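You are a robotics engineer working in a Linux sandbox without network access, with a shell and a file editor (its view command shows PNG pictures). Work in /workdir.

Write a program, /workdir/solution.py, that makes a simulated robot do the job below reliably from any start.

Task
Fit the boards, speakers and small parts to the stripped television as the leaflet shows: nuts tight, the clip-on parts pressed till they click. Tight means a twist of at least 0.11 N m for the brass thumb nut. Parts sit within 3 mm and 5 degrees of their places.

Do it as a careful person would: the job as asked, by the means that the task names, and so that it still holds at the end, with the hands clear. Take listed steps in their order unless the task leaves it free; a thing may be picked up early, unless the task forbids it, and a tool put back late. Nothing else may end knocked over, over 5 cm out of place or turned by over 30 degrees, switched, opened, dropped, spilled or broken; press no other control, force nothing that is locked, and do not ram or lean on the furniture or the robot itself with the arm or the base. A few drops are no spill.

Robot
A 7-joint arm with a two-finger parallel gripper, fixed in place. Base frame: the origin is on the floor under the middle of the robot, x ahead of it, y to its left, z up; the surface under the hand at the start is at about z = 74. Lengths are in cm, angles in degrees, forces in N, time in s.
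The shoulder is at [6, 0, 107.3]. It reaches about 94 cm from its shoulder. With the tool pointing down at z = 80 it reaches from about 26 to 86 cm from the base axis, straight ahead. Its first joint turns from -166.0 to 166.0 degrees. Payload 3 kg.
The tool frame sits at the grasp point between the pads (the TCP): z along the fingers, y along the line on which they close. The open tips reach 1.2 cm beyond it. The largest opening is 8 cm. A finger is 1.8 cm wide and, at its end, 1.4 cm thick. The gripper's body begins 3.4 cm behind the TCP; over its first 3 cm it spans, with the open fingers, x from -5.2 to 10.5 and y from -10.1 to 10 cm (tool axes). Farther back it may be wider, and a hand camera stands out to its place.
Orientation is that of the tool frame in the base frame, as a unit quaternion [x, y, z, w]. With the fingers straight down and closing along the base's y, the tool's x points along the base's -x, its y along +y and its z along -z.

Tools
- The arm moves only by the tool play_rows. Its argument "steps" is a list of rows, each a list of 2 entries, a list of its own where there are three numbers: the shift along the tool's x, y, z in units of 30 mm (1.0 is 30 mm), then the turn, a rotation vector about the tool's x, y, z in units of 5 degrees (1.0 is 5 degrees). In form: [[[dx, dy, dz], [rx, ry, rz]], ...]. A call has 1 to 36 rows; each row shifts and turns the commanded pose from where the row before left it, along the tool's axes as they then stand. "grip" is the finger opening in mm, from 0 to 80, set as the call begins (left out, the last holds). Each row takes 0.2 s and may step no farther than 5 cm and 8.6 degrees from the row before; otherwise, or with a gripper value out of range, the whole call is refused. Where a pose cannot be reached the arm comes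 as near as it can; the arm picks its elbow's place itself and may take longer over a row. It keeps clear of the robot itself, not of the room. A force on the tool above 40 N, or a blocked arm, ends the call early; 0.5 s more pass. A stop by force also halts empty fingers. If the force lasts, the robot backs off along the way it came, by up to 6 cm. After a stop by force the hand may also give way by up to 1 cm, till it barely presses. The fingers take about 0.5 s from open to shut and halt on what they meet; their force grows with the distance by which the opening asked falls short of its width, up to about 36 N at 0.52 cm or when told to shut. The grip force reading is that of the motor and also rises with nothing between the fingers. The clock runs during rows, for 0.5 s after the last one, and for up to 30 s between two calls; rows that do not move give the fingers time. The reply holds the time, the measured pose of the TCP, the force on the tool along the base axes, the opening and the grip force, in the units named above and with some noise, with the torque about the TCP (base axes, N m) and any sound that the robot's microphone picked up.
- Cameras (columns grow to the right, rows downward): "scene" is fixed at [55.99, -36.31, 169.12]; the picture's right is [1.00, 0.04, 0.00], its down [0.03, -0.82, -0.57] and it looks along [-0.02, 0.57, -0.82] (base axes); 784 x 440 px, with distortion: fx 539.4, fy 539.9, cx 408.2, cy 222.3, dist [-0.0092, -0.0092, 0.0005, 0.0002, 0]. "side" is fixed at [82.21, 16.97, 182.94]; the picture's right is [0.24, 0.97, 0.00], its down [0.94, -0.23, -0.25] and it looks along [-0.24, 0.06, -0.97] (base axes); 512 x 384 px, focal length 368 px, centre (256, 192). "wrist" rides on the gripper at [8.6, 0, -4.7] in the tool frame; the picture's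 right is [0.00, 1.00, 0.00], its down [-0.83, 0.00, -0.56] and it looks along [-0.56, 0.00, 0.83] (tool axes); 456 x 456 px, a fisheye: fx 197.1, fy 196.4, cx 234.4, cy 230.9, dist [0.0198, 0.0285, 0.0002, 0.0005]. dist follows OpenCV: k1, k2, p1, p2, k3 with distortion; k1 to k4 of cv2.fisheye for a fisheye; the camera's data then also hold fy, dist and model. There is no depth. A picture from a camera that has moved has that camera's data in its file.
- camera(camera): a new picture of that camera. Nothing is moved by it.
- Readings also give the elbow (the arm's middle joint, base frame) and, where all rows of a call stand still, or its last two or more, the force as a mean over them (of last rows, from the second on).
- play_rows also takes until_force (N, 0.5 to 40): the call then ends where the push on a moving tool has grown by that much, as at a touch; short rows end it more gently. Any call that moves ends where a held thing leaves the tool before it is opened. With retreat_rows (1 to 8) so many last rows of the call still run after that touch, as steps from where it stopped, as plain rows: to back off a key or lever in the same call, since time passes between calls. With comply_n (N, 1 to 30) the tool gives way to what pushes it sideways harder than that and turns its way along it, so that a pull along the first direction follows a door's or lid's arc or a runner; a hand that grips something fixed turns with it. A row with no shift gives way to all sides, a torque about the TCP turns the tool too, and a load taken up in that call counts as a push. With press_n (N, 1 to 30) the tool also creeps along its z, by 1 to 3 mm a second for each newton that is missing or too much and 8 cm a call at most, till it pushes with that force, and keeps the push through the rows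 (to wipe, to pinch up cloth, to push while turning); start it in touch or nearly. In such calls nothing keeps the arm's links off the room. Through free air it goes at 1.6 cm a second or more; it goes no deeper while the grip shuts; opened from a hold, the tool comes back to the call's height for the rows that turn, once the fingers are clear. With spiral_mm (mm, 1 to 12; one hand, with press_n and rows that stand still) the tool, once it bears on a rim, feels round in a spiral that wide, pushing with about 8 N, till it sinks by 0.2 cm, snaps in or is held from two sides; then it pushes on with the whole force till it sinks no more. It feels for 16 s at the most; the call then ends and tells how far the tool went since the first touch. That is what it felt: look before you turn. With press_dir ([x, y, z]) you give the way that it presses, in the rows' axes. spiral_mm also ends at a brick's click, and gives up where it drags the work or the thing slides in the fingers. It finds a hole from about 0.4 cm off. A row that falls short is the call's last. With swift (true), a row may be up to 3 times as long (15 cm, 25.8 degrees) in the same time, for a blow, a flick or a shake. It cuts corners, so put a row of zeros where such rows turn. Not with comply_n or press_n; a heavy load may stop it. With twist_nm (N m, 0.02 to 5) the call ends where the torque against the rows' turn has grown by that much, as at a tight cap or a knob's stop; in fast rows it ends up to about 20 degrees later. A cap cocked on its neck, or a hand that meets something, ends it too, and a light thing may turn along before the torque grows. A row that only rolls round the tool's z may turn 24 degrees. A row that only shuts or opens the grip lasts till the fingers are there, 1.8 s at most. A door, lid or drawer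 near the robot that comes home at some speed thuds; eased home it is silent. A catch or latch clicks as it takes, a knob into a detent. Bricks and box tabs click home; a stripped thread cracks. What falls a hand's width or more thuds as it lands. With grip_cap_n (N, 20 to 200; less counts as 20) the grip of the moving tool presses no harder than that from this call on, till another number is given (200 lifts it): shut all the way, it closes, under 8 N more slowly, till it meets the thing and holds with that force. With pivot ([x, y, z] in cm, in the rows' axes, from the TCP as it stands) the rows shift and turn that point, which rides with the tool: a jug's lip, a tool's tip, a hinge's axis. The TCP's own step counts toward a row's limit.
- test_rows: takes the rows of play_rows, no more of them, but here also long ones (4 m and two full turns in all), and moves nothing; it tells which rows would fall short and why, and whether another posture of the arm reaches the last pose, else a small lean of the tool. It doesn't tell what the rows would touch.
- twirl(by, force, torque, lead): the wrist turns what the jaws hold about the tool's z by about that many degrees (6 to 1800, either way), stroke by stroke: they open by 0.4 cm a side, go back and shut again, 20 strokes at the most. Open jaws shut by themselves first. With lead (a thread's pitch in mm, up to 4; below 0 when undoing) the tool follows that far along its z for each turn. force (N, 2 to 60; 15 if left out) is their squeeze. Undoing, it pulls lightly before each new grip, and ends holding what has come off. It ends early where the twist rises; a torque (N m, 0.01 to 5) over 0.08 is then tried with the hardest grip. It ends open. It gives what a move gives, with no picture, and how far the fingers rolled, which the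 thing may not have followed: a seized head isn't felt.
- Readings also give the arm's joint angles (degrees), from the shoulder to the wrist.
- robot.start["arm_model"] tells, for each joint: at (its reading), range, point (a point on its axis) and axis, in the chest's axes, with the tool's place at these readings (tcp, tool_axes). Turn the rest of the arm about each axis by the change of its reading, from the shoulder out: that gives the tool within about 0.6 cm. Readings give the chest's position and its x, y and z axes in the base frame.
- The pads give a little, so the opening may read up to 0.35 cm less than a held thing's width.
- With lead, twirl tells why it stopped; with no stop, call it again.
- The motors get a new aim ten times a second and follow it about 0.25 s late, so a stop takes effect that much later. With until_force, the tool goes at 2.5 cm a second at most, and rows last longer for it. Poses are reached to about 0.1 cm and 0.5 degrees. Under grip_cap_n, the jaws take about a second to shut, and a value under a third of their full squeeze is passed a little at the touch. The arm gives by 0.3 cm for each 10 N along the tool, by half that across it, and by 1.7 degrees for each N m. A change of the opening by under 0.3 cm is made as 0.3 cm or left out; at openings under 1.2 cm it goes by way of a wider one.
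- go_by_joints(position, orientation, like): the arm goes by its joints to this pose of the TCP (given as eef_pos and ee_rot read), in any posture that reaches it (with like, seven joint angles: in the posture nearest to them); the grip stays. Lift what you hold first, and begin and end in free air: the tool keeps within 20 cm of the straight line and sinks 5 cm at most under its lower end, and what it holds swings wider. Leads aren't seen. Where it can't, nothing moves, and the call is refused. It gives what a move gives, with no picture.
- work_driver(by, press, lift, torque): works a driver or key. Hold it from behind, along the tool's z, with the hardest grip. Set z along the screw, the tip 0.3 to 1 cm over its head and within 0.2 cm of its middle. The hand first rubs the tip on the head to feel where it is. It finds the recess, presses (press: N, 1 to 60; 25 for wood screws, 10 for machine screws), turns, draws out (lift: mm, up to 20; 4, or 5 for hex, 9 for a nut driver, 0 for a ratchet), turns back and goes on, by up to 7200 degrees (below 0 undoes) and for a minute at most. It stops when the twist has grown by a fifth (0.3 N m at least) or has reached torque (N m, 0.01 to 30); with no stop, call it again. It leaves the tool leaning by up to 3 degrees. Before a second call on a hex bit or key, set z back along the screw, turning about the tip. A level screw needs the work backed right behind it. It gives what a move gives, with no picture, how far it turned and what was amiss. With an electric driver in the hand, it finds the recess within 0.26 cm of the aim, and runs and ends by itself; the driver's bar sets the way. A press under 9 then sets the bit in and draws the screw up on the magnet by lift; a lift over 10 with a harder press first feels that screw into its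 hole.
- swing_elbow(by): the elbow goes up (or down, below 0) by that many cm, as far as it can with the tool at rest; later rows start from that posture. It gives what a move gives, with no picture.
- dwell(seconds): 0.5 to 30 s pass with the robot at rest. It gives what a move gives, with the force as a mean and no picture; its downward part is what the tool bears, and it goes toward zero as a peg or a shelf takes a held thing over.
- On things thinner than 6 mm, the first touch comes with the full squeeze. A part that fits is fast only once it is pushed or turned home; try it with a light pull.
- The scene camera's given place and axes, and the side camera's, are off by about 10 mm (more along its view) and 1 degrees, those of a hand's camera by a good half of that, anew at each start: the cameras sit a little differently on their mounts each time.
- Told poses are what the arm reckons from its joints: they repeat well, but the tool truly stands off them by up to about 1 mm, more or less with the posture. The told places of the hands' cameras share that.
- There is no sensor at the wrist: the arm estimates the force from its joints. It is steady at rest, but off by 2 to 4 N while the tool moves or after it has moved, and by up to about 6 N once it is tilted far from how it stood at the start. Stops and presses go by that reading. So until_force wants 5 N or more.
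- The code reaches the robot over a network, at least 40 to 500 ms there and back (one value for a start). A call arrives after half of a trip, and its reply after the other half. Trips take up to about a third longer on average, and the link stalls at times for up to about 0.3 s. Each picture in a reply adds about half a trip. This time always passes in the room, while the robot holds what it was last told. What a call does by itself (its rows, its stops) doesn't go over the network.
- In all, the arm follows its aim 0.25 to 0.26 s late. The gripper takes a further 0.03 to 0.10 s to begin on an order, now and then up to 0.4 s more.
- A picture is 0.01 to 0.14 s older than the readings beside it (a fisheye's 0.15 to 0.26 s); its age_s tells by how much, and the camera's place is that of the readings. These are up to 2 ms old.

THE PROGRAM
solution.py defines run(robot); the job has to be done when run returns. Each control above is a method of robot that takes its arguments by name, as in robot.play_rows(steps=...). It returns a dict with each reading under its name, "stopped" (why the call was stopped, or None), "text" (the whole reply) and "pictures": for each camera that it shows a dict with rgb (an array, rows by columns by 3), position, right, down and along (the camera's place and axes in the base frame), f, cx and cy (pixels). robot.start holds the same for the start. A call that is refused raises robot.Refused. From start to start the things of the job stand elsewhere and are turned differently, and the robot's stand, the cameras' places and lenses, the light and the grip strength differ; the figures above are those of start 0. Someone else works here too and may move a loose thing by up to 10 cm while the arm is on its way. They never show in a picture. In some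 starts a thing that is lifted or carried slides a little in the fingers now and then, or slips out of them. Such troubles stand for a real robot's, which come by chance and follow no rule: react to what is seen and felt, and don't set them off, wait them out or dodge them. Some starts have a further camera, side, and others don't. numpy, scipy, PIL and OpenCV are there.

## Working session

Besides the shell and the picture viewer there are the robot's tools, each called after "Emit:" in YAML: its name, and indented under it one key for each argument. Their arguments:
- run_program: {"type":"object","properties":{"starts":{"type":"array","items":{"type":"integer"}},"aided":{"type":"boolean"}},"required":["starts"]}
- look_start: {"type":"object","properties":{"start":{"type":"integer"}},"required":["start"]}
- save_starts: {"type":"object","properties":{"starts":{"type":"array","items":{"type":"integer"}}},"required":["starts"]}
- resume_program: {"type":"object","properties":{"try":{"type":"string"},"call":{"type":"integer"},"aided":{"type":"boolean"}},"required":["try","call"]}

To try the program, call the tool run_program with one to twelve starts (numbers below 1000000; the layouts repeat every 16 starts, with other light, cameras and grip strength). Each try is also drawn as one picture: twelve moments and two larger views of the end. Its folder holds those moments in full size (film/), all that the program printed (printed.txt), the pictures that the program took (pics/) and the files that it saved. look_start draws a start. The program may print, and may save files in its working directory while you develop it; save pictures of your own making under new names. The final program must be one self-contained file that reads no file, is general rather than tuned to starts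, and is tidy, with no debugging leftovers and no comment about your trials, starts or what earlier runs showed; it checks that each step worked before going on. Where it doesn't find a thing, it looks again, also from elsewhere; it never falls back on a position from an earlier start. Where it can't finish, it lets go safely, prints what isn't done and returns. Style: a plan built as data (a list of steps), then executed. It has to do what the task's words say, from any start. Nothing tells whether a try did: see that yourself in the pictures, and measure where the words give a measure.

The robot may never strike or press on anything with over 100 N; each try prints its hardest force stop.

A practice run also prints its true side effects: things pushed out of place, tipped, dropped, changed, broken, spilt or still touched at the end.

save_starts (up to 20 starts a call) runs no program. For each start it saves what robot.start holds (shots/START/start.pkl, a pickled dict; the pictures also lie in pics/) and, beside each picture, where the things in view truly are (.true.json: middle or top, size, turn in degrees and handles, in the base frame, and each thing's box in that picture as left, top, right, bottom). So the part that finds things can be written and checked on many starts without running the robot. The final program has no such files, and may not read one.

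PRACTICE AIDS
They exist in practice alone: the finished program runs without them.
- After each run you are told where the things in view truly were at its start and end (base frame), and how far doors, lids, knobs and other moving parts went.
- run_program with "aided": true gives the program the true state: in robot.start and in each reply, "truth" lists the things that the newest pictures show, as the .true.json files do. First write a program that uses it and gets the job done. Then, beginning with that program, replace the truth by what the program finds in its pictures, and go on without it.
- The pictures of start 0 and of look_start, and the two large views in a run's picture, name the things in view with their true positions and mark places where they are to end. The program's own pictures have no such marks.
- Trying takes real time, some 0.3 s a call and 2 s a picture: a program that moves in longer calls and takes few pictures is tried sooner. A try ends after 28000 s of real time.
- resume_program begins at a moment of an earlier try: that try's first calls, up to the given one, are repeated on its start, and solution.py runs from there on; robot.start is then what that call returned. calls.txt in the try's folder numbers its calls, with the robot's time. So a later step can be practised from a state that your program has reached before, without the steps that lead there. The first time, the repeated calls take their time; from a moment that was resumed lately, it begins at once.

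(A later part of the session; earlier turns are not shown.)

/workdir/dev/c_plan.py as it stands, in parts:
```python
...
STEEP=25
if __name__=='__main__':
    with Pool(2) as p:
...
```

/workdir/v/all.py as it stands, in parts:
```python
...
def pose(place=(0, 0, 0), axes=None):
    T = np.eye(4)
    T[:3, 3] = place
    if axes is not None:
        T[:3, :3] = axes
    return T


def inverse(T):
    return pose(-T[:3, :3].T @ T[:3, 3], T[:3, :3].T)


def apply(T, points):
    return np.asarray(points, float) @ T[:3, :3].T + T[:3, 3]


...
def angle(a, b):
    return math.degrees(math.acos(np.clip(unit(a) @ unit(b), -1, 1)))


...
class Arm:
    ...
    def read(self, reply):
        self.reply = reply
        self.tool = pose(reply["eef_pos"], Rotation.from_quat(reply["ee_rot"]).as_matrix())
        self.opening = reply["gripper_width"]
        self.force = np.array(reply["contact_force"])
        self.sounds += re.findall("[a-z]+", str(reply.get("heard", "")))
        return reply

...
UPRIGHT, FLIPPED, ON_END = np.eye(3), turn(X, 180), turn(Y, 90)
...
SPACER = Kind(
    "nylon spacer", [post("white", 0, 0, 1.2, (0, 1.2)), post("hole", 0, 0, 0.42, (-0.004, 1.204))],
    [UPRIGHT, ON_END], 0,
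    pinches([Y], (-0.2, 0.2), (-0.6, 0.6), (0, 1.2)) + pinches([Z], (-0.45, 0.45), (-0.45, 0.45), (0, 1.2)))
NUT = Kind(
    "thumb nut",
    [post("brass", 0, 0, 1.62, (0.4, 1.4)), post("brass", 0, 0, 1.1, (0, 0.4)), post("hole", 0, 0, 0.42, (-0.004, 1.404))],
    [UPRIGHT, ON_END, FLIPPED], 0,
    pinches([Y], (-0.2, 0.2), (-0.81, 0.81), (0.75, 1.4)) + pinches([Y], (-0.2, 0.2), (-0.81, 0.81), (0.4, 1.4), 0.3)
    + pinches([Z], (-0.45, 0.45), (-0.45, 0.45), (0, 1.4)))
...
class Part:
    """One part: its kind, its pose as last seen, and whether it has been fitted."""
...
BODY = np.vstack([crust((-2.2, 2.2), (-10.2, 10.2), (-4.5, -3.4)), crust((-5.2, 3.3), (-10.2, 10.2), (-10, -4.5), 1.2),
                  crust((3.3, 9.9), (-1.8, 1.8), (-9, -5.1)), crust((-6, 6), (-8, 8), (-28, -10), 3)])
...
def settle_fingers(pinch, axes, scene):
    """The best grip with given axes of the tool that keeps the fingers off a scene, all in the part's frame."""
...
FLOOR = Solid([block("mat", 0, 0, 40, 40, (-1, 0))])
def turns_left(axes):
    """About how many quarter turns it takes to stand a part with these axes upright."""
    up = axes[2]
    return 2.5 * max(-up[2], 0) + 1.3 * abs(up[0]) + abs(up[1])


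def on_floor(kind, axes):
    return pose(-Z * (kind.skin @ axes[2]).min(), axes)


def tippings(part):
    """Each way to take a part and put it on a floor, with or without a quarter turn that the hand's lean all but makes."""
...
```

```bash
cd /workdir; cat > /tmp/a.py <<'EOF'
src=open('/workdir/dev/c_plan.py').read(); exec(src[:src.index("if __name__")])
for kind,R in ((NUT,FLIPPED),(NUT,ON_END),(SPACER,ON_END)):
  p=Part(kind,on_floor(kind,R)); T0=None; o=tippings(p); print(kind.name,len(o)); out=[]
  for cost,T,pinch,axes,goal in o:
    T0=T if T0 is None else T0
    if T is T0 and turns_left(goal)<turns_left(T)-.3:
        g=settle_fingers(pinch,axes,[(FLOOR,inverse(T)),(kind.solid,pose()),(FLOOR,inverse(goal))])
        if g: out.append((round(cost+g.cost,2),f"lean {angle((T[:3,:3]@axes)[:,2],-Z):.0f}>{angle((goal[:3,:3]@axes)[:,2],-Z):.0f} drop {apply(goal,kind.skin)[:,2].min():.1f} g{g.cost:.2f} p{pinch.cost} G{g.G[:3,3].round(1)} body {apply(T@g.G,BODY)[:,2].min():.2f} {apply(goal@g.G,BODY)[:,2].min():.2f}"))
  for a in sorted(out)[:9]: print(*a)
EOF
python /tmp/a.py | sed 's/np.float64//g'
```

```text
thumb nut 3072
5.93 lean 38>50 drop 0.5 g1.01 p0.3 G[ 0.4  0.  -0.4] body -0.30 0.63
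5.97 lean 50>28 drop 0.0 g1.20 p0.3 G[-0.5  0.  -0.2] body 0.52 1.50
5.99 lean 33>50 drop 0.5 g0.89 p0.3 G[ 0.2  0.  -0.3] body 0.64 0.63
5.99 lean 50>38 drop 0.5 g1.07 p0.3 G[-0.5  0.  -0.3] body 0.63 -0.19
6.0 lean 22>50 drop 0.0 g1.02 p0.3 G[ 0.5  0.  -0.3] body 2.70 0.64
6.03 lean 38>46 drop 0.5 g0.97 p0.3 G[ 0.3  0.  -0.4] body -0.32 1.21
6.05 lean 46>33 drop 0.0 g1.32 p0.3 G[-0.6  0.  -0.2] body 1.02 0.57
6.05 lean 50>22 drop 0.0 g1.07 p0.3 G[-0.5  0.  -0.3] body 0.63 2.80
6.05 lean 50>33 drop 0.0 g1.46 p0.3 G[-0.7  0.  -0.2] body 0.52 0.57
thumb nut 280
0.73 lean 50>38 drop 0.0 g0.21 p0.0 G[0.9 0.  1.7] body 0.64 -0.32
0.78 lean 38>50 drop 0.0 g0.26 p0.0 G[0.9 0.  1.7] body -0.32 0.65
0.82 lean 46>38 drop 0.0 g0.16 p0.0 G[0.9 0.  1.6] body 1.13 -0.32
0.83 lean 33>50 drop 0.0 g0.13 p0.0 G[0.9 0.  1.6] body 0.63 0.64
0.86 lean 38>46 drop 0.0 g0.20 p0.0 G[1.  0.  1.6] body -0.28 1.13
0.87 lean 50>33 drop 0.0 g0.18 p0.0 G[0.9 0.  1.6] body 0.66 0.63
0.97 lean 33>46 drop 0.0 g0.13 p0.0 G[0.9 0.  1.6] body 0.63 1.21
0.97 lean 46>33 drop 0.0 g0.14 p0.0 G[1.  0.  1.6] body 1.23 0.74
0.98 lean 28>50 drop 0.0 g0.11 p0.0 G[0.9 0.  1.6] body 1.58 0.74
nylon spacer 304
1.87 lean 22>50 drop 0.0 g0.79 p0.0 G[1.  0.  1.2] body 2.62 0.56
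1.9 lean 22>46 drop 0.0 g0.68 p0.0 G[1.  0.  1.1] body 2.63 1.02
1.91 lean 22>50 drop 0.5 g0.33 p0.0 G[1.1 0.  0.9] body 2.70 0.81
2.01 lean 28>41 drop 0.0 g0.82 p0.0 G[1.  0.  1.2] body 1.49 1.64
2.01 lean 28>50 drop 0.5 g0.64 p0.0 G[1.1 0.  1. ] body 1.58 0.72
2.01 lean 33>50 drop 0.5 g0.82 p0.0 G[1.1 0.  1. ] body 0.54 0.65
2.01 lean 38>50 drop 0.5 g0.99 p0.0 G[1.1 0.  1.2] body -0.42 0.64
2.04 lean 28>46 drop 0.0 g1.03 p0.0 G[1.  0.  1.3] body 1.49 1.05
2.04 lean 50>33 drop 0.0 g1.35 p0.0 G[1.  0.  1.5] body 0.52 0.57
```

```bash
cd /workdir/dev; ls -la; wc -l m*.py; cat m5_hand.py
```

```text
total 256
drwxr-xr-x 2 agent agent  4096 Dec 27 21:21 .
drwxr-xr-x 8 agent agent  4096 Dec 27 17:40 ..
-rw-r--r-- 1 agent agent  2158 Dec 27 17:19 ba.py
-rw-r--r-- 1 agent agent  3507 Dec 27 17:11 base.py
-rw-r--r-- 1 agent agent   529 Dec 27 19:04 build.py
-rw-r--r-- 1 agent agent  1669 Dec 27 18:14 c_find.py
-rw-r--r-- 1 agent agent  1823 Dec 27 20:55 c_held.py
-rw-r--r-- 1 agent agent  1006 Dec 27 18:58 c_id.py
-rw-r--r-- 1 agent agent  3658 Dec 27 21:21 c_plan.py
-rw-r--r-- 1 agent agent  1036 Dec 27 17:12 e1.py
-rw-r--r-- 1 agent agent   589 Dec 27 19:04 e10.py
-rw-r--r-- 1 agent agent   966 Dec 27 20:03 e11.py
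-rw-r--r-- 1 agent agent  2319 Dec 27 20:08 e12.py
-rw-r--r-- 1 agent agent   869 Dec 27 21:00 e13.py
-rw-r--r-- 1 agent agent   608 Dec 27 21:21 e14.py
-rw-r--r-- 1 agent agent  1542 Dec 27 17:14 e2.py
-rw-r--r-- 1 agent agent   840 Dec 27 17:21 e3.py
-rw-r--r-- 1 agent agent  1803 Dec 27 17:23 e4.py
-rw-r--r-- 1 agent agent  1293 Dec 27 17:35 e5.py
-rw-r--r-- 1 agent agent   713 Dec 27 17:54 e6.py
-rw-r--r-- 1 agent agent   997 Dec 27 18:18 e7.py
-rw-r--r-- 1 agent agent  1274 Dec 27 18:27 e8.py
-rw-r--r-- 1 agent agent  1002 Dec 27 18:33 e9.py
-rw-r--r-- 1 agent agent  1229 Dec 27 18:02 f_parts.py
-rw-r--r-- 1 agent agent  1492 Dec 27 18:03 f_parts2.py
-rw-r--r-- 1 agent agent  2716 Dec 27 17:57 f_tv.py
-rw-r--r-- 1 agent agent  1646 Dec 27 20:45 lg.py
-rw-r--r-- 1 agent agent  4850 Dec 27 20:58 m0_core.py
-rw-r--r-- 1 agent agent  7397 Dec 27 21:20 m1_arm.py
-rw-r--r-- 1 agent agent  2506 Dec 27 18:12 m1b_stuff.py
-rw-r--r-- 1 agent agent 12873 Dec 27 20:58 m2_solid.py
-rw-r--r-- 1 agent agent  1889 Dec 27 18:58 m2b_models.py
-rw-r--r-- 1 agent agent   822 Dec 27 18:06 m2c_parts.py
-rw-r--r-- 1 agent agent  2195 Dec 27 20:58 m3_find.py
-rw-r--r-- 1 agent agent  6823 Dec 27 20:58 m3b_search.py
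-rw-r--r-- 1 agent agent  7601 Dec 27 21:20 m3c_parts.py
-rw-r--r-- 1 agent agent  9425 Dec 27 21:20 m4_world.py
-rw-r--r-- 1 agent agent 11555 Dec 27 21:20 m5_hand.py
-rw-r--r-- 1 agent agent  7712 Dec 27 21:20 m6_eyes.py
-rw-r--r-- 1 agent agent  3148 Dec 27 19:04 m7_find.py
-rw-r--r-- 1 agent agent  7146 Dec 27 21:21 m8_handle.py
-rw-r--r-- 1 agent agent 11035 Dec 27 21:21 m9_fit.py
-rw-r--r-- 1 agent agent   620 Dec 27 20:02 rp.py
-rw-r--r-- 1 agent agent  3695 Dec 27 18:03 shapes.py
-rw-r--r-- 1 agent agent   827 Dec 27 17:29 show.py
-rw-r--r-- 1 agent agent 11268 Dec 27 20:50 t.py
-rw-r--r-- 1 agent agent  2705 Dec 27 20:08 x_rec.py
  150 m0_core.py
  153 m1_arm.py
   46 m1b_stuff.py
  243 m2_solid.py
   32 m2b_models.py
   10 m2c_parts.py
   42 m3_find.py
  111 m3b_search.py
  141 m3c_parts.py
  175 m4_world.py
  208 m5_hand.py
  153 m6_eyes.py
   65 m7_find.py
  141 m8_handle.py
  218 m9_fit.py
 1888 total
# ---------------------------------------------------------------- the hand's bulk

TIP, FINGER_WIDTH, PAD_WIDTH = 1.2, 1.8, 1.3
FINGER_STEPS = ((1.4, TIP), (1.75, 0.6), (2.2, -0.4), (2.7, -1.3))   # thickness, and how far ahead it reaches


def crust(xs, ys, zs, step=0.9):
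    """Points over the faces of a box."""
    ticks = [np.linspace(a, b, math.ceil((b - a) / step) + 1) for a, b in (xs, ys, zs)]
    points = np.stack(np.meshgrid(*ticks), -1).reshape(-1, 3)
    return points[((points == points.min(0)) | (points == points.max(0))).any(1)]


BODY = np.vstack([crust((-2.2, 2.2), (-10.2, 10.2), (-4.5, -3.4)), crust((-5.2, 3.3), (-10.2, 10.2), (-10, -4.5), 1.2),
                  crust((3.3, 9.9), (-1.8, 1.8), (-9, -5.1)), crust((-6, 6), (-8, 8), (-28, -10), 3)])


def finger_points(opening):
    return np.array([(x, side * (opening / 2 + y), z) for side in BOTH for x in (-0.9, 0, 0.9)
                     for y, z in ((0, TIP),) + FINGER_STEPS])


def bulk(opening):
    return np.vstack([BODY, finger_points(opening)])


# ---------------------------------------------------------------- choosing a grip

LEANS = (0, 12, -12, 22, -22, -28, 33, -33, -38, 41, 46, 50)   # degrees about the closing line; above 0 the camera's side is up
ROOMS = ((0.6, 0.3, 0), (0.4, 0.2, 0.15), (0.25, 0.1, 0.5))   # gap beside each pad, clearance, and the cost of so little
TOPPLING = ((-0.6, -1.1), (0, -1.1), (1.2, -0.4), (3.2, -0.1))   # the fingertips' way past a top edge: ahead and up

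Grip = collections.namedtuple("Grip", "pinch G opening cost")   # G: the tool's pose in the part's frame
Way = collections.namedtuple("Way", "start grip goal cost")     # the part's pose before and after


def settle_fingers(pinch, axes, scene):
    """The best grip with given axes of the tool that keeps the fingers off a scene, all in the part's frame."""
    T = pose(pinch.mid, axes)
    xs, ys = np.arange(-3, 3.01, 0.1), np.arange(0.06, 3.7, 0.1)
    grid = np.stack(np.meshgrid(xs, np.concatenate([ys, -ys]), [0]), -1)[:, :, 0]
    grid[..., 1] += np.sign(grid[..., 1]) * pinch.width / 2
    eye = apply(T, -1e4 * Z)
    depth = cast_scene(scene, eye, unit(apply(T, grid) - eye).reshape(-1, 3))[0]
    depth = depth.reshape(2, len(ys), len(xs)).min(0) - 1e4
    across, _, ahead = (pinch.face @ axes).T
    best = None
    for spare, clear, price in ROOMS:
        spare = min(spare, (8 - pinch.width) / 2)
        fronts = np.max([np.where(ys < thick + spare + clear, reach, -9) for thick, reach in FINGER_STEPS], 0)
        free = np.minimum(depth - fronts[:, None], 9).min(0)
        half = round((FINGER_WIDTH / 2 + clear) / 0.1)
        deepest = np.lib.stride_tricks.sliding_window_view(free, 2 * half + 1).min(1) - clear / 2 - 0.07
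        x = xs[half:-half, None] + np.zeros(8)
        z = np.minimum(deepest[:, None], ahead.min() + 0.9) - np.arange(8) * 0.15
        abreast = abs(across - x[..., None]) < PAD_WIDTH / 2
        on_pad = abreast & (abs(ahead - z[..., None] - 0.3) < 0.9)
        share = on_pad.mean(-1) * pinch.area / min(pinch.area, 1.2) * (abreast.mean(-1) * np.ptp(across) > 0.35)
        cost = 2 * (1 - np.minimum(share, 0.8)) ** 2 - 0.1 * share + 0.15 * abs(x) + 0.03 * z + price + pinch.cost
        at = np.unravel_index(cost.argmin(), cost.shape)
        if share[at] > 0.2 and (best is None or cost[at] < best.cost):
            best = Grip(pinch, T @ pose((x[at], 0, z[at])), pinch.width + 2 * spare, cost[at])
    return best


def approaches(part):
    """Each way to come at a part from above: its pose, the pinch, the tool's axes in its frame, and the lean."""
    for T in part.kind.twins(part.T):
        for pinch, side in itertools.product(part.kind.pinches, BOTH):
            closing = side * pinch.axis
            if abs(T[2, :3] @ closing) < 0.6 and (side > 0 or part.kind.folds or abs(T[2, 2]) < 0.9):
                down = -T[2, :3] * (pinch.axis == 0)
                down = np.sign(down) * (abs(down) == abs(down).max())
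                for lean in LEANS:
                    yield T, pinch, np.array([np.cross(closing, down), closing, down]).T @ turn(Y, lean), lean


FLOOR = Solid([block("mat", 0, 0, 40, 40, (-1, 0))])


def turns_left(axes):
    """About how many quarter turns it takes to stand a part with these axes upright."""
    up = axes[2]
    return 2.5 * max(-up[2], 0) + 1.3 * abs(up[0]) + abs(up[1])


def on_floor(kind, axes):
    return pose(-Z * (kind.skin @ axes[2]).min(), axes)


def tippings(part):
    """Each way to take a part and put it on a floor, with or without a quarter turn that the hand's lean all but makes."""
    kind, options = part.kind, []
    for (T, pinch, axes, lean), quarter in itertools.product(approaches(part), (0, 90, -90)):
        rest = downward(0) @ turn(Y, lean + quarter) @ axes.T
        if any(np.allclose(abs(rest[2]), abs(r[2]), atol=0.1) for r in kind.rests):
            for reached in LEANS if quarter else [lean]:
                short = abs(lean + quarter - reached)
                goal = on_floor(kind, downward(0) @ turn(Y, reached) @ axes.T)
                cost = 3 * turns_left(rest) + short / 25 + (abs(lean) + abs(reached)) / 200
                drops = () if short > 25 else (0, 0.5) if quarter else (0,)
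                options += [(cost + drop, T, pinch, axes, raised(goal, drop)) for drop in drops]
    return options


def next_picks(part):
    """Rough poses of the tool for tipping on a part that has been let go over a floor; none if it will stand upright."""
    up = part.T[:3, abs(part.T[2, :3]).argmax()]
    rest = on_floor(part.kind, Rotation.from_rotvec(swing(up * np.sign(up[2]), Z)).as_matrix() @ part.T[:3, :3])
    rest = shifted(rest, -apply(rest, part.kind.solid.centre) * (1, 1, 0))
    options = tippings(Part(part.kind, rest)) if rest[2, 2] < 0.9 else []
    lowest = min((cost + pinch.cost for cost, _, pinch, _, _ in options), default=0)
    tools = [T @ pose(pinch.mid, axes) for cost, T, pinch, axes, _ in options if cost + pinch.cost < lowest + 0.05]
    return [raised(T, max(1.5 - T[2, 3], 0)) for T in tools[::len(tools) // 6 + 1]]


class Planner:
    """Chooses how to take a part and where it goes, within the arm's reach and clear of everything."""

    def __init__(self, world, linkage, part):
        self.world, self.linkage, self.part = world, linkage, part
        self.scene, self.relief = world.scene(part), world.relief(part)
        self.known = {}

    def strain(self, T):
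        """The cost of bringing the tool to a pose along its z, and of lifting it from there."""
        if self.relief.clearance(apply(T, BODY)) < 0.3:
            return math.inf
        return max(self.linkage.strain(P) for P in (T, T @ pose(-3 * Z), raised(T, 3)))

    def rough_strain(self, T):
        key = T.round(2).tobytes()
            self.known[key] = self.linkage.strain(T @ pose(-1.6 * Z))

    def best(self, options, round_goal, strain_at_goal):
        """The cheapest of some (cost, pose of the part, pinch, axes of the tool, goal) whose fingers have room."""
        found, lowest = None, math.inf
        bounds = [cost + pinch.cost + self.rough_strain(T @ pose(pinch.mid, axes))
                  + (self.rough_strain(goal @ pose(pinch.mid, axes)) if round_goal is self.scene else 0)
                  for cost, T, pinch, axes, goal in options]
        for k in np.argsort(bounds)[:150]:
            if bounds[k] + 0.15 >= lowest:
                break
            cost, T, pinch, axes, goal = options[k]
            scene = [(solid, inverse(T) @ P) for solid, P in self.scene + [(self.part.kind.solid, T)]]
            grip = settle_fingers(pinch, axes, scene + [(solid, inverse(goal) @ P) for solid, P in round_goal])
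            if grip and cost + grip.cost < lowest:
                cost += grip.cost + self.strain(T @ grip.G) + strain_at_goal(goal @ grip.G)
                if cost < lowest:
                    found, lowest = Way(T, grip, goal, cost), cost
        return found

    def to_seat(self, seat, steepest):
        """The way that takes the part to its seat in one go, with the tool no more aslant there than `steepest`."""
        kind, options = self.part.kind, []
        goals = kind.twins(seat)[::1 if kind.folds else 3]
        for T, pinch, axes, _ in approaches(self.part):
            slant = angle(axes[:, 2], -Z)
            if slant <= steepest:
                options += [(slant / 12 + gap(T, goal)[1] / 600, T, pinch, axes, goal) for goal in goals]
        return self.best(options, self.scene, self.strain)

    def to_bench(self, near):
        """The way that sets the part down on an open piece of the mat, as much more upright as one go can make it."""
        way = self.best(tippings(self.part), [(FLOOR, pose())], lambda T: 0 if apply(T, BODY)[:, 2].min() > 0.5 else math.inf)
        goal = way and self.free_place(way.goal, way.grip.G, near)
        return None if goal is None else way._replace(goal=goal)

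    def to_topple(self):
        """The tool's poses for pushing a lying part over onto its foot with the fingers' sides, and their opening."""
        part = self.part
        skin, way = apply(part.T, part.kind.skin), unit(-part.T[:3, 2] * (1, 1, 0))
        edge = part.centre * (1, 1, 0) + way * ((skin - part.centre) @ way).min() + Z * skin[:, 2].max()
        opening = max(np.ptp(skin @ np.cross(way, Z)) - 5, 0)
        arc = [edge + way * (ahead - FINGER_WIDTH / 2) + Z * (TIP + up) for ahead, up in TOPPLING]
        swept = np.vstack([skin + way * ahead + 0.2 * Z for ahead in (0, 2, 4)])
        paths = [[pose(place, downward(heading(way) + yaw)) for place in arc] for yaw in (0, 180)]
        path = min(paths, key=lambda path: sum(map(self.strain, path)))
        fingers = np.vstack([apply(T, finger_points(opening)) for T in path])
        if abs(part.T[2, 2]) < 0.2 and self.relief.clearance(np.vstack([swept, fingers])) > 0 and max(map(self.strain, path)) < 1:
            return path, opening
        return None

    def free_place(self, lying, G, near):
        """A pose like `lying` on an open piece of the mat, where the tool can leave the part and take it again."""
        relief, kind, mat = self.relief, self.part.kind, self.world.frame[2, 3] + MAT_TOP
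        lying = shifted(lying, -apply(lying, kind.solid.centre) * (1, 1, 0))
        room = distance_transform_edt(abs(relief.heights - mat) < 0.1)[::6, ::6] * relief.STEP
        spots = relief.grid[::6, ::6] * (1, 1, 0) + mat * Z
        out = np.linalg.norm((spots - self.linkage.shoulder)[..., :2], axis=-1)
        costs = (np.linalg.norm(spots - near, axis=-1) / 25 + abs(out - 52) / 12
                 + np.maximum(kind.solid.radius + 3 - room, 0))
        open_enough = room > min(kind.solid.radius + 1, 6)
        next_tools = next_picks(Part(kind, lying))
        found, lowest = None, math.inf
        for cost, spot in sorted(zip(costs[open_enough], spots[open_enough]), key=lambda pair: pair[0]):
            for yaw in range(0, 360, 20) if cost + 0.1 < lowest else ():
                there = pose(spot, turn(Z, yaw))
                T = there @ lying
                if relief.clearance(np.vstack([apply(T @ G, finger_points(4)), apply(T, kind.skin) + 0.2 * Z])) > 0.05:
                    total = cost + self.strain(T @ G)
                    if total < lowest:
                        total += min((self.strain(there @ tool) for tool in next_tools), default=0)
                    if total < lowest:
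                        found, lowest = T, total
        return found
```

```bash
cd /workdir/dev; cat m8_handle.py m9_fit.py e14.py x_rec.py build.py
```

```text
# ---------------------------------------------------------------- taking parts up and putting them down

STANDOFF = 3   # from here the hand comes at a part along its fingers
TOUCH = 6      # the least force that tells of a touch
EMPTY = 0.15   # an opening under this holds nothing
SEEN = 0.2     # the share of its edges that a part shows at the least where it is


class Handler(Finder):
    """Takes parts, puts them down and turns them upright."""

    def __init__(self, robot):
        super().__init__(robot)
        self.way = None   # by which the held part was taken

    def feel(self):
        if self.held and self.arm.opening < EMPTY:
            raise Trouble(f"the {self.held.kind.name} slipped out of the fingers")

    def move(self, goal, **options):
        """A short straight move; whether it got there."""
        arrived = self.arm.go(goal, **options)
        self.feel()
        return arrived

    def creep(self, goal):
        """Come down to a pose in short moves, each of which steers out what the joints' friction has left."""
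        for left in (0.6, 0.3, 0):
            self.move(raised(goal, left))

    def pick(self, part, way):
        """Take a part with the grip of a way and lift it; False, with the hand drawn back, if it is fast."""
        arm, kind, grip = self.arm, part.kind, way.grip
        self.travel(way.start @ grip.G @ pose(-STANDOFF * Z), grip=round(10 * grip.opening, 1))
        spread = np.array([0.05, 0.05, 0.03, 0.3, 0.3, 1])
        seen = fit([arm.look()], kind.solid, way.start, self.world.scene(part), spread, about=pose(part.centre))
        log("pick", desc(way), f"share {seen.share:.2f} moved", (apply(seen.T, kind.solid.centre) - part.centre).round(2))  #dev
        if seen.share < 0.12:
            raise Trouble(f"the {kind.name} is no longer where it was")
        goal, back = seen.T @ grip.G, arm.tool
        for left in (1.8, 0.7, 0):
            if not arm.go(goal @ pose(-left * Z), step=0.3, until_force=TOUCH + 2) and gap(arm.tool, goal)[0] > 0.25:
                log("blocked", gap(arm.tool, goal)[0], arm.force)  #dev
                arm.go(back)
                raise Trouble(f"the fingers met something on their way to the {kind.name}")
        arm.grip(0)
        log("shut", arm.opening, "for", round(grip.pinch.width, 2), six(inverse(goal) @ arm.tool), arm.reply["finger_force"])  #dev
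        if not max(grip.pinch.width - 0.3, EMPTY) < arm.opening < grip.pinch.width + 0.15:
            arm.grip(grip.opening)
            arm.go(back)
            raise Trouble(f"the fingers did not shut on the {kind.name} as meant")
        off = inverse(arm.tool) @ goal
        self.held, self.way, self.in_hand = part, way, pose(off[:3, 3] * (1, 0, 1)) @ inverse(grip.G)
        taken = arm.tool
        if not self.move(raised(taken, 2.5), step=0.5, until_force=2 * TOUCH) and gap(arm.tool, taken)[0] < 1.5:
            log("stuck", gap(arm.tool, taken)[0], said(arm))  #dev
            self.move(taken)
            self.let_go()
        return self.held is part

    def see_held(self, view):
        """Correct the held part's pose in the hand: it may have slid along the fingers or swung between them."""
        part, scene = self.held, self.world.scene(self.held)
        spread, fits = np.array([0.03, 0.04, 0.06, 0.4, 1.2, 0.4]), []
        for slide, swung in itertools.product((0, 0.2, -0.2, 0.45, -0.45), (0, 5, -5, 11, -11)):
            T = view.tool @ pose(slide * Z, turn(Y, swung)) @ self.in_hand
            seen = fit([view], part.kind.solid, T, scene, spread, (3, 2), about=view.tool)
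            fits.append((seen.share * (1 - 0.25 * abs(slide)) / (1.5 if swung else 1), seen))
        best = max(fits, key=lambda pair: pair[0])[1]
        log("held", f"{fits[0][1].share:.2f}>{best.share:.2f}", six(inverse(view.tool) @ best.T @ inverse(self.in_hand)), err(part.kind, best.T))  #dev
        if best.share > SEEN:
            self.in_hand = inverse(view.tool) @ best.T
        part.T = view.tool @ self.in_hand

    def let_go(self):
        """Open the fingers and draw them back."""
        arm, part = self.arm, self.held
        part.T, self.held = arm.tool @ self.in_hand, None
        arm.grip(self.way.grip.opening)
        log("open", arm.force, arm.sounds)  #dev
        arm.go(arm.tool @ pose(-STANDOFF * Z), step=0.8)

    def set_down(self, T):
        """Put the held part down in a pose on the bench."""
        goal = T @ inverse(self.in_hand)
        self.travel(raised(goal, 1.3), rest=2)
        self.move(raised(goal, -1), step=0.15, until_force=TOUCH)
        log("set down", round(self.arm.tool[2, 3] - goal[2, 3], 2), self.arm.force)  #dev
        self.let_go()

    def topple(self, part, path, opening):
        """Push a lying part over onto its foot."""
        self.travel(raised(path[0], STANDOFF), rest=2, grip=round(10 * opening, 1))
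        if self.move(path[0], step=0.3, until_force=TOUCH + 2):
            self.arm.play([row for A, B in zip(path, path[1:]) for row in self.arm.rows([B], 0.5, 8, start=A)])
            part.T = shifted(part.T, (path[-1] - path[1])[:3, 3] * (1, 1, 0))
        log("toppled", said(self.arm))  #dev
        self.move(raised(self.arm.tool, STANDOFF))

    def regain(self):
        """After a mishap: lift the hand, and put back what it still holds or note where that fell."""
        arm, part = self.arm, self.held
        if part and arm.opening < EMPTY:
            part.T, self.held = arm.tool @ self.in_hand, None
            skin = apply(part.T, part.kind.skin)
            part.T = raised(part.T, (self.world.floor(skin) - skin[:, 2]).max())
        arm.go(raised(arm.tool, 2))
        if self.held:
            try:
                self.set_down(self.way.start)
            except Trouble:
                if arm.opening > EMPTY:
                    arm.go(raised(arm.tool, -12), step=0.4, until_force=TOUCH)
                self.let_go()

    def shift(self, part, way):
        if not self.pick(part, way):
            raise Trouble(f"the {part.kind.name} does not come up")
        self.set_down(way.goal)

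    def bring_on(self, part, near):
        """Turn a part more upright or put it out in the open; whether there was a way to."""
        planner = Planner(self.world, self.arm.linkage, part)
        way, push = planner.to_bench(near), planner.to_topple()
        if push and not (way and turns_left(way.goal) < turns_left(way.start) - 0.3):
            self.topple(part, *push)
        elif way:
            self.shift(part, way)
        return bool(way or push)

    def make_room(self, part):
        """Move the nearest loose part that can be moved away from a part; whether there was one."""
        def away(other):
            return other.kind.solid.distance(apply(inverse(other.T), [part.centre]))[0] - part.kind.solid.radius

        others = [p for p in self.world.parts if p is not part and p.T is not None and not p.fitted and away(p) < 6]
        for other in sorted(others, key=away):
            self.locate(other)
            if away(other) > 6 or self.bring_on(other, self.world.frame[:3, 3]):
                return True
        return False
# ---------------------------------------------------------------- fitting parts

PUSHES = (12, 18, 24, 30)   # the forces with which a clip is tried in turn
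GIVE = 0.03                 # by which the arm yields for each newton
PITCH, THREAD = 0.07, 0.4   # of a nut's thread, and how far the nut goes down it
TIGHT = 0.18                # N m
NUT_GRIP = 2.05             # the TCP's height over a nut's foot at which the circling fingers pass over the board's parts


class Fitter(Handler):
    """Fits parts to the chassis."""

    def seat_of(self, step):
        return self.world.chassis @ pose(step.place)

    def hover(self, step, axes):
        """Bring the held part over its seat, turned by `axes` on it, and look.

        Gives the tool's pose with the part seated, and the height over that at which the part would meet a rim.
        """
        for _ in range(2):
            goal = self.seat_of(step) @ pose(axes=axes)
            rim = -min(self.world.relief(self.held).clearance(apply(goal, step.kind.skin)), 0)
            view = self.look_from(raised(goal, rim + 1.3) @ inverse(self.in_hand))
            self.see_held(view)
            if self.keep_up([view]):
                return self.seat_of(step) @ pose(axes=axes) @ inverse(self.in_hand), rim
        raise Trouble(f"the chassis does not show past the {step.kind.name}")

    def lower(self, goal, rim, doubt, search):
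        """Lower the held part and feel round while it stands higher than `doubt`; gives its height over its seat."""
        arm = self.arm
        self.creep(raised(goal, rim + 0.3))
        log("over", (arm.tool[:3, 3] - goal[:3, 3]).round(2), round(rim, 2))  #dev
        self.move(raised(goal, -0.6), step=0.12, until_force=TOUCH)
        log("down", (arm.tool[:3, 3] - goal[:3, 3]).round(2), said(arm))  #dev
        before, height = math.inf, arm.tool[2, 3] - goal[2, 3]
        while doubt < height < before - 0.2 and not arm.clicked:
            arm.press(9, spiral_mm=search)
            self.feel()
            log("spiral", (arm.tool[:3, 3] - goal[:3, 3]).round(2), said(arm))  #dev
            before, height = height, arm.tool[2, 3] - goal[2, 3]
        return height

    def ease(self):
        """Take the push off the tool."""
        self.move(raised(self.arm.tool, GIVE * max(self.arm.force[2] - 3, 0)))

    def push_home(self, step):
        """Press ever harder till a clip clicks; a part without one is just pressed down."""
        arm = self.arm
        for force in PUSHES if step.hold == CLIP else PUSHES[:1]:
            if not arm.clicked:
                arm.press(force)
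                log("press", force, arm.tool[:3, 3].round(2), said(arm))  #dev
        if step.hold == CLIP and not arm.clicked:
            arm.go(raised(arm.tool, -6 * GIVE), step=0.06, rest=3)
            log("press on", arm.tool[:3, 3].round(2), said(arm))  #dev
        self.ease()

    def start_thread(self, goal):
        """Turn a nut that sits on its stud by most of a turn; whether it then holds against a light pull."""
        arm = self.arm
        arm.roll(90 - arm.reply["joint angles"][6], pace=12, press_n=TOUCH, pivot=self.in_hand[:3, 3].tolist())
        log("turned", (apply(arm.tool, self.in_hand[:3, 3]) - apply(goal, self.in_hand[:3, 3])).round(2), said(arm))  #dev
        self.ease()
        turned = arm.tool
        self.move(raised(turned, 0.9), step=0.1, until_force=TOUCH + 1)
        holds = arm.tool[2, 3] - turned[2, 3] < 0.65
        log("pulled", round(arm.tool[2, 3] - turned[2, 3], 2), said(arm))  #dev
        if holds:
            self.move(turned)
        return holds

    def seat(self, step, way):
        """Put the held part in its place, press it on or start its thread, and let go."""
        arm = self.arm
        axes = self.world.chassis[:3, :3].T @ way.goal[:3, :3]
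        if step.hold == SCREW:
            axes = turn(Z, 335 - arm.split(way.goal @ way.grip.G)[6]) @ axes
        for search, doubt in ((3, 0.23), (4, 0.1), (6, 0.1)):
            arm.sounds.clear()
            goal, rim = self.hover(step, axes)
            if step.hold == SCREW:
                if self.lower(goal, rim, doubt + 0.24, search) < THREAD + 0.3 and self.start_thread(goal):
                    return self.let_go()
            elif self.lower(goal, rim, doubt, search) < max(0.33, rim / 3) or arm.clicked:
                self.push_home(step)
                return self.let_go()
            self.move(raised(arm.tool, rim + 1.3 + goal[2, 3] - arm.tool[2, 3]), step=0.4)
        raise Trouble(f"the {step.kind.name} does not go into its place")

    def thumb(self, step, part):
        """Press a part that sits in its place home with the shut fingers."""
        arm, solid = self.arm, part.kind.solid
        top = apply(part.T, Z * solid.top(np.zeros(3))) + TIP * Z
        goal = min((pose(top, downward(heading(part.T[:3, 0]) + yaw)) for yaw in (0, 90, 180, 270)), key=arm.linkage.strain)
        self.travel(raised(goal, 1.5), rest=2, grip=0)
        self.creep(raised(goal, 0.4))
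        self.move(raised(goal, -1), step=0.12, until_force=TOUCH)
        self.push_home(step)
        self.move(raised(arm.tool, STANDOFF), step=0.8)

    def tighten(self, step, height):
        """Twirl a nut that stands at some height on its stud till it is tight; whether the twist rose, and rose again."""
        arm, rose = self.arm, 0
        for _ in range(7):
            goal = pose(self.seat_of(step)[:3, 3] + (height + NUT_GRIP) * Z, downward(heading(arm.tool[:3, 0])))
            if arm.linkage.strain(goal) > 1:
                goal = pose(goal[:3, 3], downward(heading(goal[:3, 3] - arm.shoulder) + 300))
            if gap(arm.tool, goal)[0] > STANDOFF + 1 or gap(arm.tool, goal)[1] > 10:
                self.travel(raised(goal, 1.5), rest=2, grip=26)
            self.creep(goal)
            reply = arm.read(arm.robot.twirl(by=60 if rose else 1080, lead=10 * PITCH, torque=TIGHT))
            rolled, stop = abs(reply.get("fingers rolled", 0)), reply["stopped"] or ""
            log("twirl", (arm.tool[:3, 3] - goal[:3, 3]).round(2), round(height, 2), said(arm))  #dev
            height = max(height - PITCH * rolled / 360, 0)
            rose = rose + 1 if "torque" in stop else 0
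            if rose == 2 or (stop and not rose):
                break
            self.world.follow_chassis([arm.look()])
        self.move(raised(arm.tool, STANDOFF), step=0.8)
        return rose == 2

    def measure(self, step, part):
        """Look at a seat from two sides; gives how the part stands off it, or None if it is not in there."""
        kind, left = part.kind, inverse(self.seat_of(step)) @ part.T
        twin = min(kind.twins(np.eye(4)), key=lambda T: gap(T, left)[1])
        part.T, part.fitted = self.seat_of(step) @ twin, True
        views = self.look_at(part, 2)
        self.keep_up(views)
        seat, spread = self.seat_of(step), np.array([0.15] * 3 + [3] * 3)
        guesses = [twin, raised(twin, 0.35), left] + [pose(axes=turn(Z, 180))] * (kind.folds == 1)
        seen = max((fit(views, kind.solid, seat @ T, self.world.scene(part), spread, (5, 3, 2)) for T in guesses),
                   key=lambda f: f.share)
        off = inverse(seat) @ seen.T @ inverse(twin)
        log("check", f"{seen.share:.2f}", six(off), err(part.kind, seen.T), self.arm.sounds)  #dev
        there = np.linalg.norm(off[:2, 3]) < 0.25 and off[2, 3] < THREAD + 0.1 and kind.apart(seen.T, seat)[1] < 8
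        if seen.share > SEEN and there:
            return off
        part.T = seen.T if seen.share > SEEN else seat @ left
        return None

    def secure(self, step, part, fast):
        """See that a part that was left in its place is there and fast, and finish it if it is not fast yet."""
        if step.hold == SCREW:
            fast, part.T = self.tighten(step, THREAD - 0.05), self.seat_of(step)
        for tries_left in (2, 1, 0):
            off = self.measure(step, part)
            if off is None:
                break
            down = off[2, 3] < 0.17 and angle(off[:3, 2], Z) < (2 if part.kind.folds else 5)
            if {CLIP: fast, SCREW: fast and down, REST_ON: down}[step.hold]:
                return
            if tries_left and step.hold == SCREW:
                fast = self.tighten(step, max(off[2, 3], 0))
            elif tries_left:
                self.thumb(step, part)
                fast = self.arm.clicked
        part.fitted = False
        raise Trouble(f"the {part.kind.name} does not sit fast in its place")

    def advance(self, step):
        """Do the next thing that a step needs: fit a part, or get one ready for that. Whether the step is done."""
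        seat = self.seat_of(step)

        def effort(part):
            return math.inf if part.T is None else 3 * turns_left(part.T) + np.linalg.norm(part.centre - seat[:3, 3]) / 50

        for part in sorted((p for p in self.world.parts if p.kind is step.kind and not p.fitted), key=effort):
            self.locate(part)
            way = Planner(self.world, self.arm.linkage, part).to_seat(seat, 5 if step.hold == SCREW else 25)
            if way:
                loose = self.pick(part, way)
                if loose:
                    self.seat(step, way)
                self.secure(step, part, self.arm.clicked or not loose)
                return True
            if self.bring_on(part, seat[:3, 3]) or self.make_room(part):
                return False
        raise Trouble(f"there is no way to take the {step.kind.name}")

    def carry_out(self, step):
        """Work at a step till it is done; gives what stood in the way if it cannot be."""
        troubles = []
        for _ in range(12):
            try:
                if self.advance(step):
                    return None
            except Exception as trouble:
                log("trouble", trouble if isinstance(trouble, Trouble) else traceback.format_exc(), self.arm.opening)  #dev
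                troubles.append(str(trouble))
                self.regain()
                if len(troubles) == 6:
                    break
        return troubles[-1] if troubles else f"the {step.kind.name} could not be turned upright"


# ---------------------------------------------------------------- the plan

REST_ON, CLIP, SCREW = "rests", "clicks", "is screwed tight"
Step = collections.namedtuple("Step", "kind place hold")   # the place is in the chassis's frame
PLAN = [
    *(Step(SPACER, (x, y, 0), REST_ON) for x, y in STUDS),
    Step(MAIN_BOARD, (10, 1.4, 1.2), REST_ON),
    *(Step(NUT, (x, y, 1.36), SCREW) for x, y in STUDS),
    Step(SOCKET_PLATE, (18.6, 1.4, 0), CLIP),
    Step(HEAT_SINK, (9.2, 2.2, 1.47), CLIP),
    Step(INLET, (-17, -5.5, 0), CLIP),
    Step(SUPPLY_BOARD, (-12.8, 2.2, 0.92), CLIP),
    Step(TIMING_BOARD, (-2, 5.2, 0.4), REST_ON),
    Step(SHIELD, (-2, 5.2, 0), CLIP),
    Step(SPEAKER, (-12, -10.4, 0), CLIP),
    Step(SPEAKER, (12, -10.4, 0), CLIP),
    Step(SADDLE, (-7, -5.8, 0), CLIP),
    Step(SADDLE, (-0.5, -4, 0), CLIP),
    Step(KEY_BLOCK, (0, -10.6, 0), CLIP),
]
def run(robot):
    R=Recorder(robot); S=R.S=Fitter(R)
    V=S.get_bearings()+S.survey(); S.take_stock([s.kind for s in PLAN],V); bad=[]
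    for i,step in enumerate(PLAN):
        R.tag=i; log('==',i,step.kind.name,round(time.time()-R.t0))
        try: why=S.carry_out(step)
        except Exception: why=traceback.format_exc(); S.held=None; S.arm.grip(8); S.arm.go(raised(S.arm.tool,5))
        if why: log('FAIL',why); bad.append(i)
        R.save()
    for u in (-12,0,12): S.look_over(S.world.frame,u,-10,17)
    S.look_over(S.world.frame,0,-12,24); R.save(); print('failed',bad,round(time.time()-R.t0))
import pickle, time, traceback, re
np.set_printoptions(precision=2,suppress=True,linewidth=200)
REC=None
class Recorder:
    "development only: keeps picture data and truth"
    def __init__(s,robot):
        global REC; REC=s
        s.r=robot; s.start=robot.start; s.Refused=robot.Refused; s.pics=[]; s.truth=[]; s.tag=''; s.last=robot.start; s.times={}; s.n=0; s.t0=time.time(); s.states=[]; s.S=None; s.replies=[]
    def __getattr__(s,name):
        f=getattr(s.r,name)
        def call(**kw):
            t=time.time(); s.n+=1; d=f(**kw); a=s.times.setdefault(name,[0,0]); a[0]+=1; a[1]+=time.time()-t
            if isinstance(d,str): return d
            if 'eef_pos' in d: s.last=d; s.replies.append((s.n,name,{k:v for k,v in kw.items() if k!='steps'},len(kw.get('steps',())),d['text']))
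            if name=='camera':
                p={k:v for k,v in d['pictures'][kw['camera']].items() if k!='rgb'}; s.truth=d.get('truth') or []; S=s.S
                st=S and S.world and dict(parts=[(q.kind.name,q.T,q.fitted) for q in S.world.parts],frame=S.world.chassis,held=S.held and S.world.parts.index(S.held),in_hand=S.in_hand)
                s.pics.append(dict(n=s.n,tag=s.tag,pic=p,pos=s.last['eef_pos'],rot=s.last['ee_rot'],w=s.last['gripper_width'],t=s.last['t'],truth=d.get('truth'),state=st))
            return d
        return call
    def save(s):
        S=s.S; W=S.world
        pickle.dump(dict(pics=s.pics,replies=s.replies,TV=W.frame,mount=S.arm.mount,leaf=W.fixed[2][1],parts=[(q.kind.name,q.T,q.fitted) for q in W.parts]),open('log.pkl','wb'))
def log(*a):
    with open('dev.txt','a') as f: print(f"{REC.n:4d} {REC.last['t']:5.0f}",*a,file=f)
def six(D): return np.r_[D[:3,3].round(2),Rotation.from_matrix(D[:3,:3]).as_rotvec(degrees=True).round(1)]
def said(arm):
    r=arm.reply; std={'stopped','text','t','eef_pos','ee_rot','contact_force','moment','gripper_width','finger_force','joint angles','elbow','chest position','chest axes','pictures','truth'}
    return f"F{arm.force.round(0)} w{arm.opening} {r['stopped'] or ''} {({k:v for k,v in r.items() if k not in std} or '')}"
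def desc(way):
    g=way.grip; A=way.start@g.G
    return f"ax{'XYZ'[g.pinch.axis.argmax()]} o{g.opening:.1f} G{g.G[:3,3].round(1)} sl{angle(g.G[:3,2],-Z):.0f} tilt{angle(A[:3,2],-Z):.0f} c{way.cost:.2f}"
def err(kind,T):
    c=apply(T,kind.solid.centre); key={'thumb nut':'nut','cable saddle':'saddle','key block':'key','socket plate':'plate'}.get(kind.name,kind.name)
    tr=[t for t in REC.truth if key in t['name']]
    if not tr: return f"t{angle(T[:3,2],Z):.0f}"
    t=min(tr,key=lambda t:np.linalg.norm(c-t['centre'])); return f"t{angle(T[:3,2],Z):.0f}/{t['tilt']} e{(c-t['centre']).round(1)}"
"build.py [extra dev files...]: modules + extras -> solution.py"
import sys,glob
files=sorted(glob.glob('/workdir/dev/m[0-9]*_*.py')); dev=len(sys.argv)>1
if dev: files+=['/workdir/dev/x_rec.py']+['/workdir/dev/'+a for a in sys.argv[1:]]
src='\n'.join(open(f).read().strip('\n')+'\n\n' for f in files).rstrip('\n')+'\n'
if not dev: src=''.join(l for l in src.splitlines(True) if not l.rstrip().endswith('#dev'))
compile(src,'solution.py','exec'); open('/workdir/solution.py','w').write(src); print(len(src.splitlines()),'lines')
```

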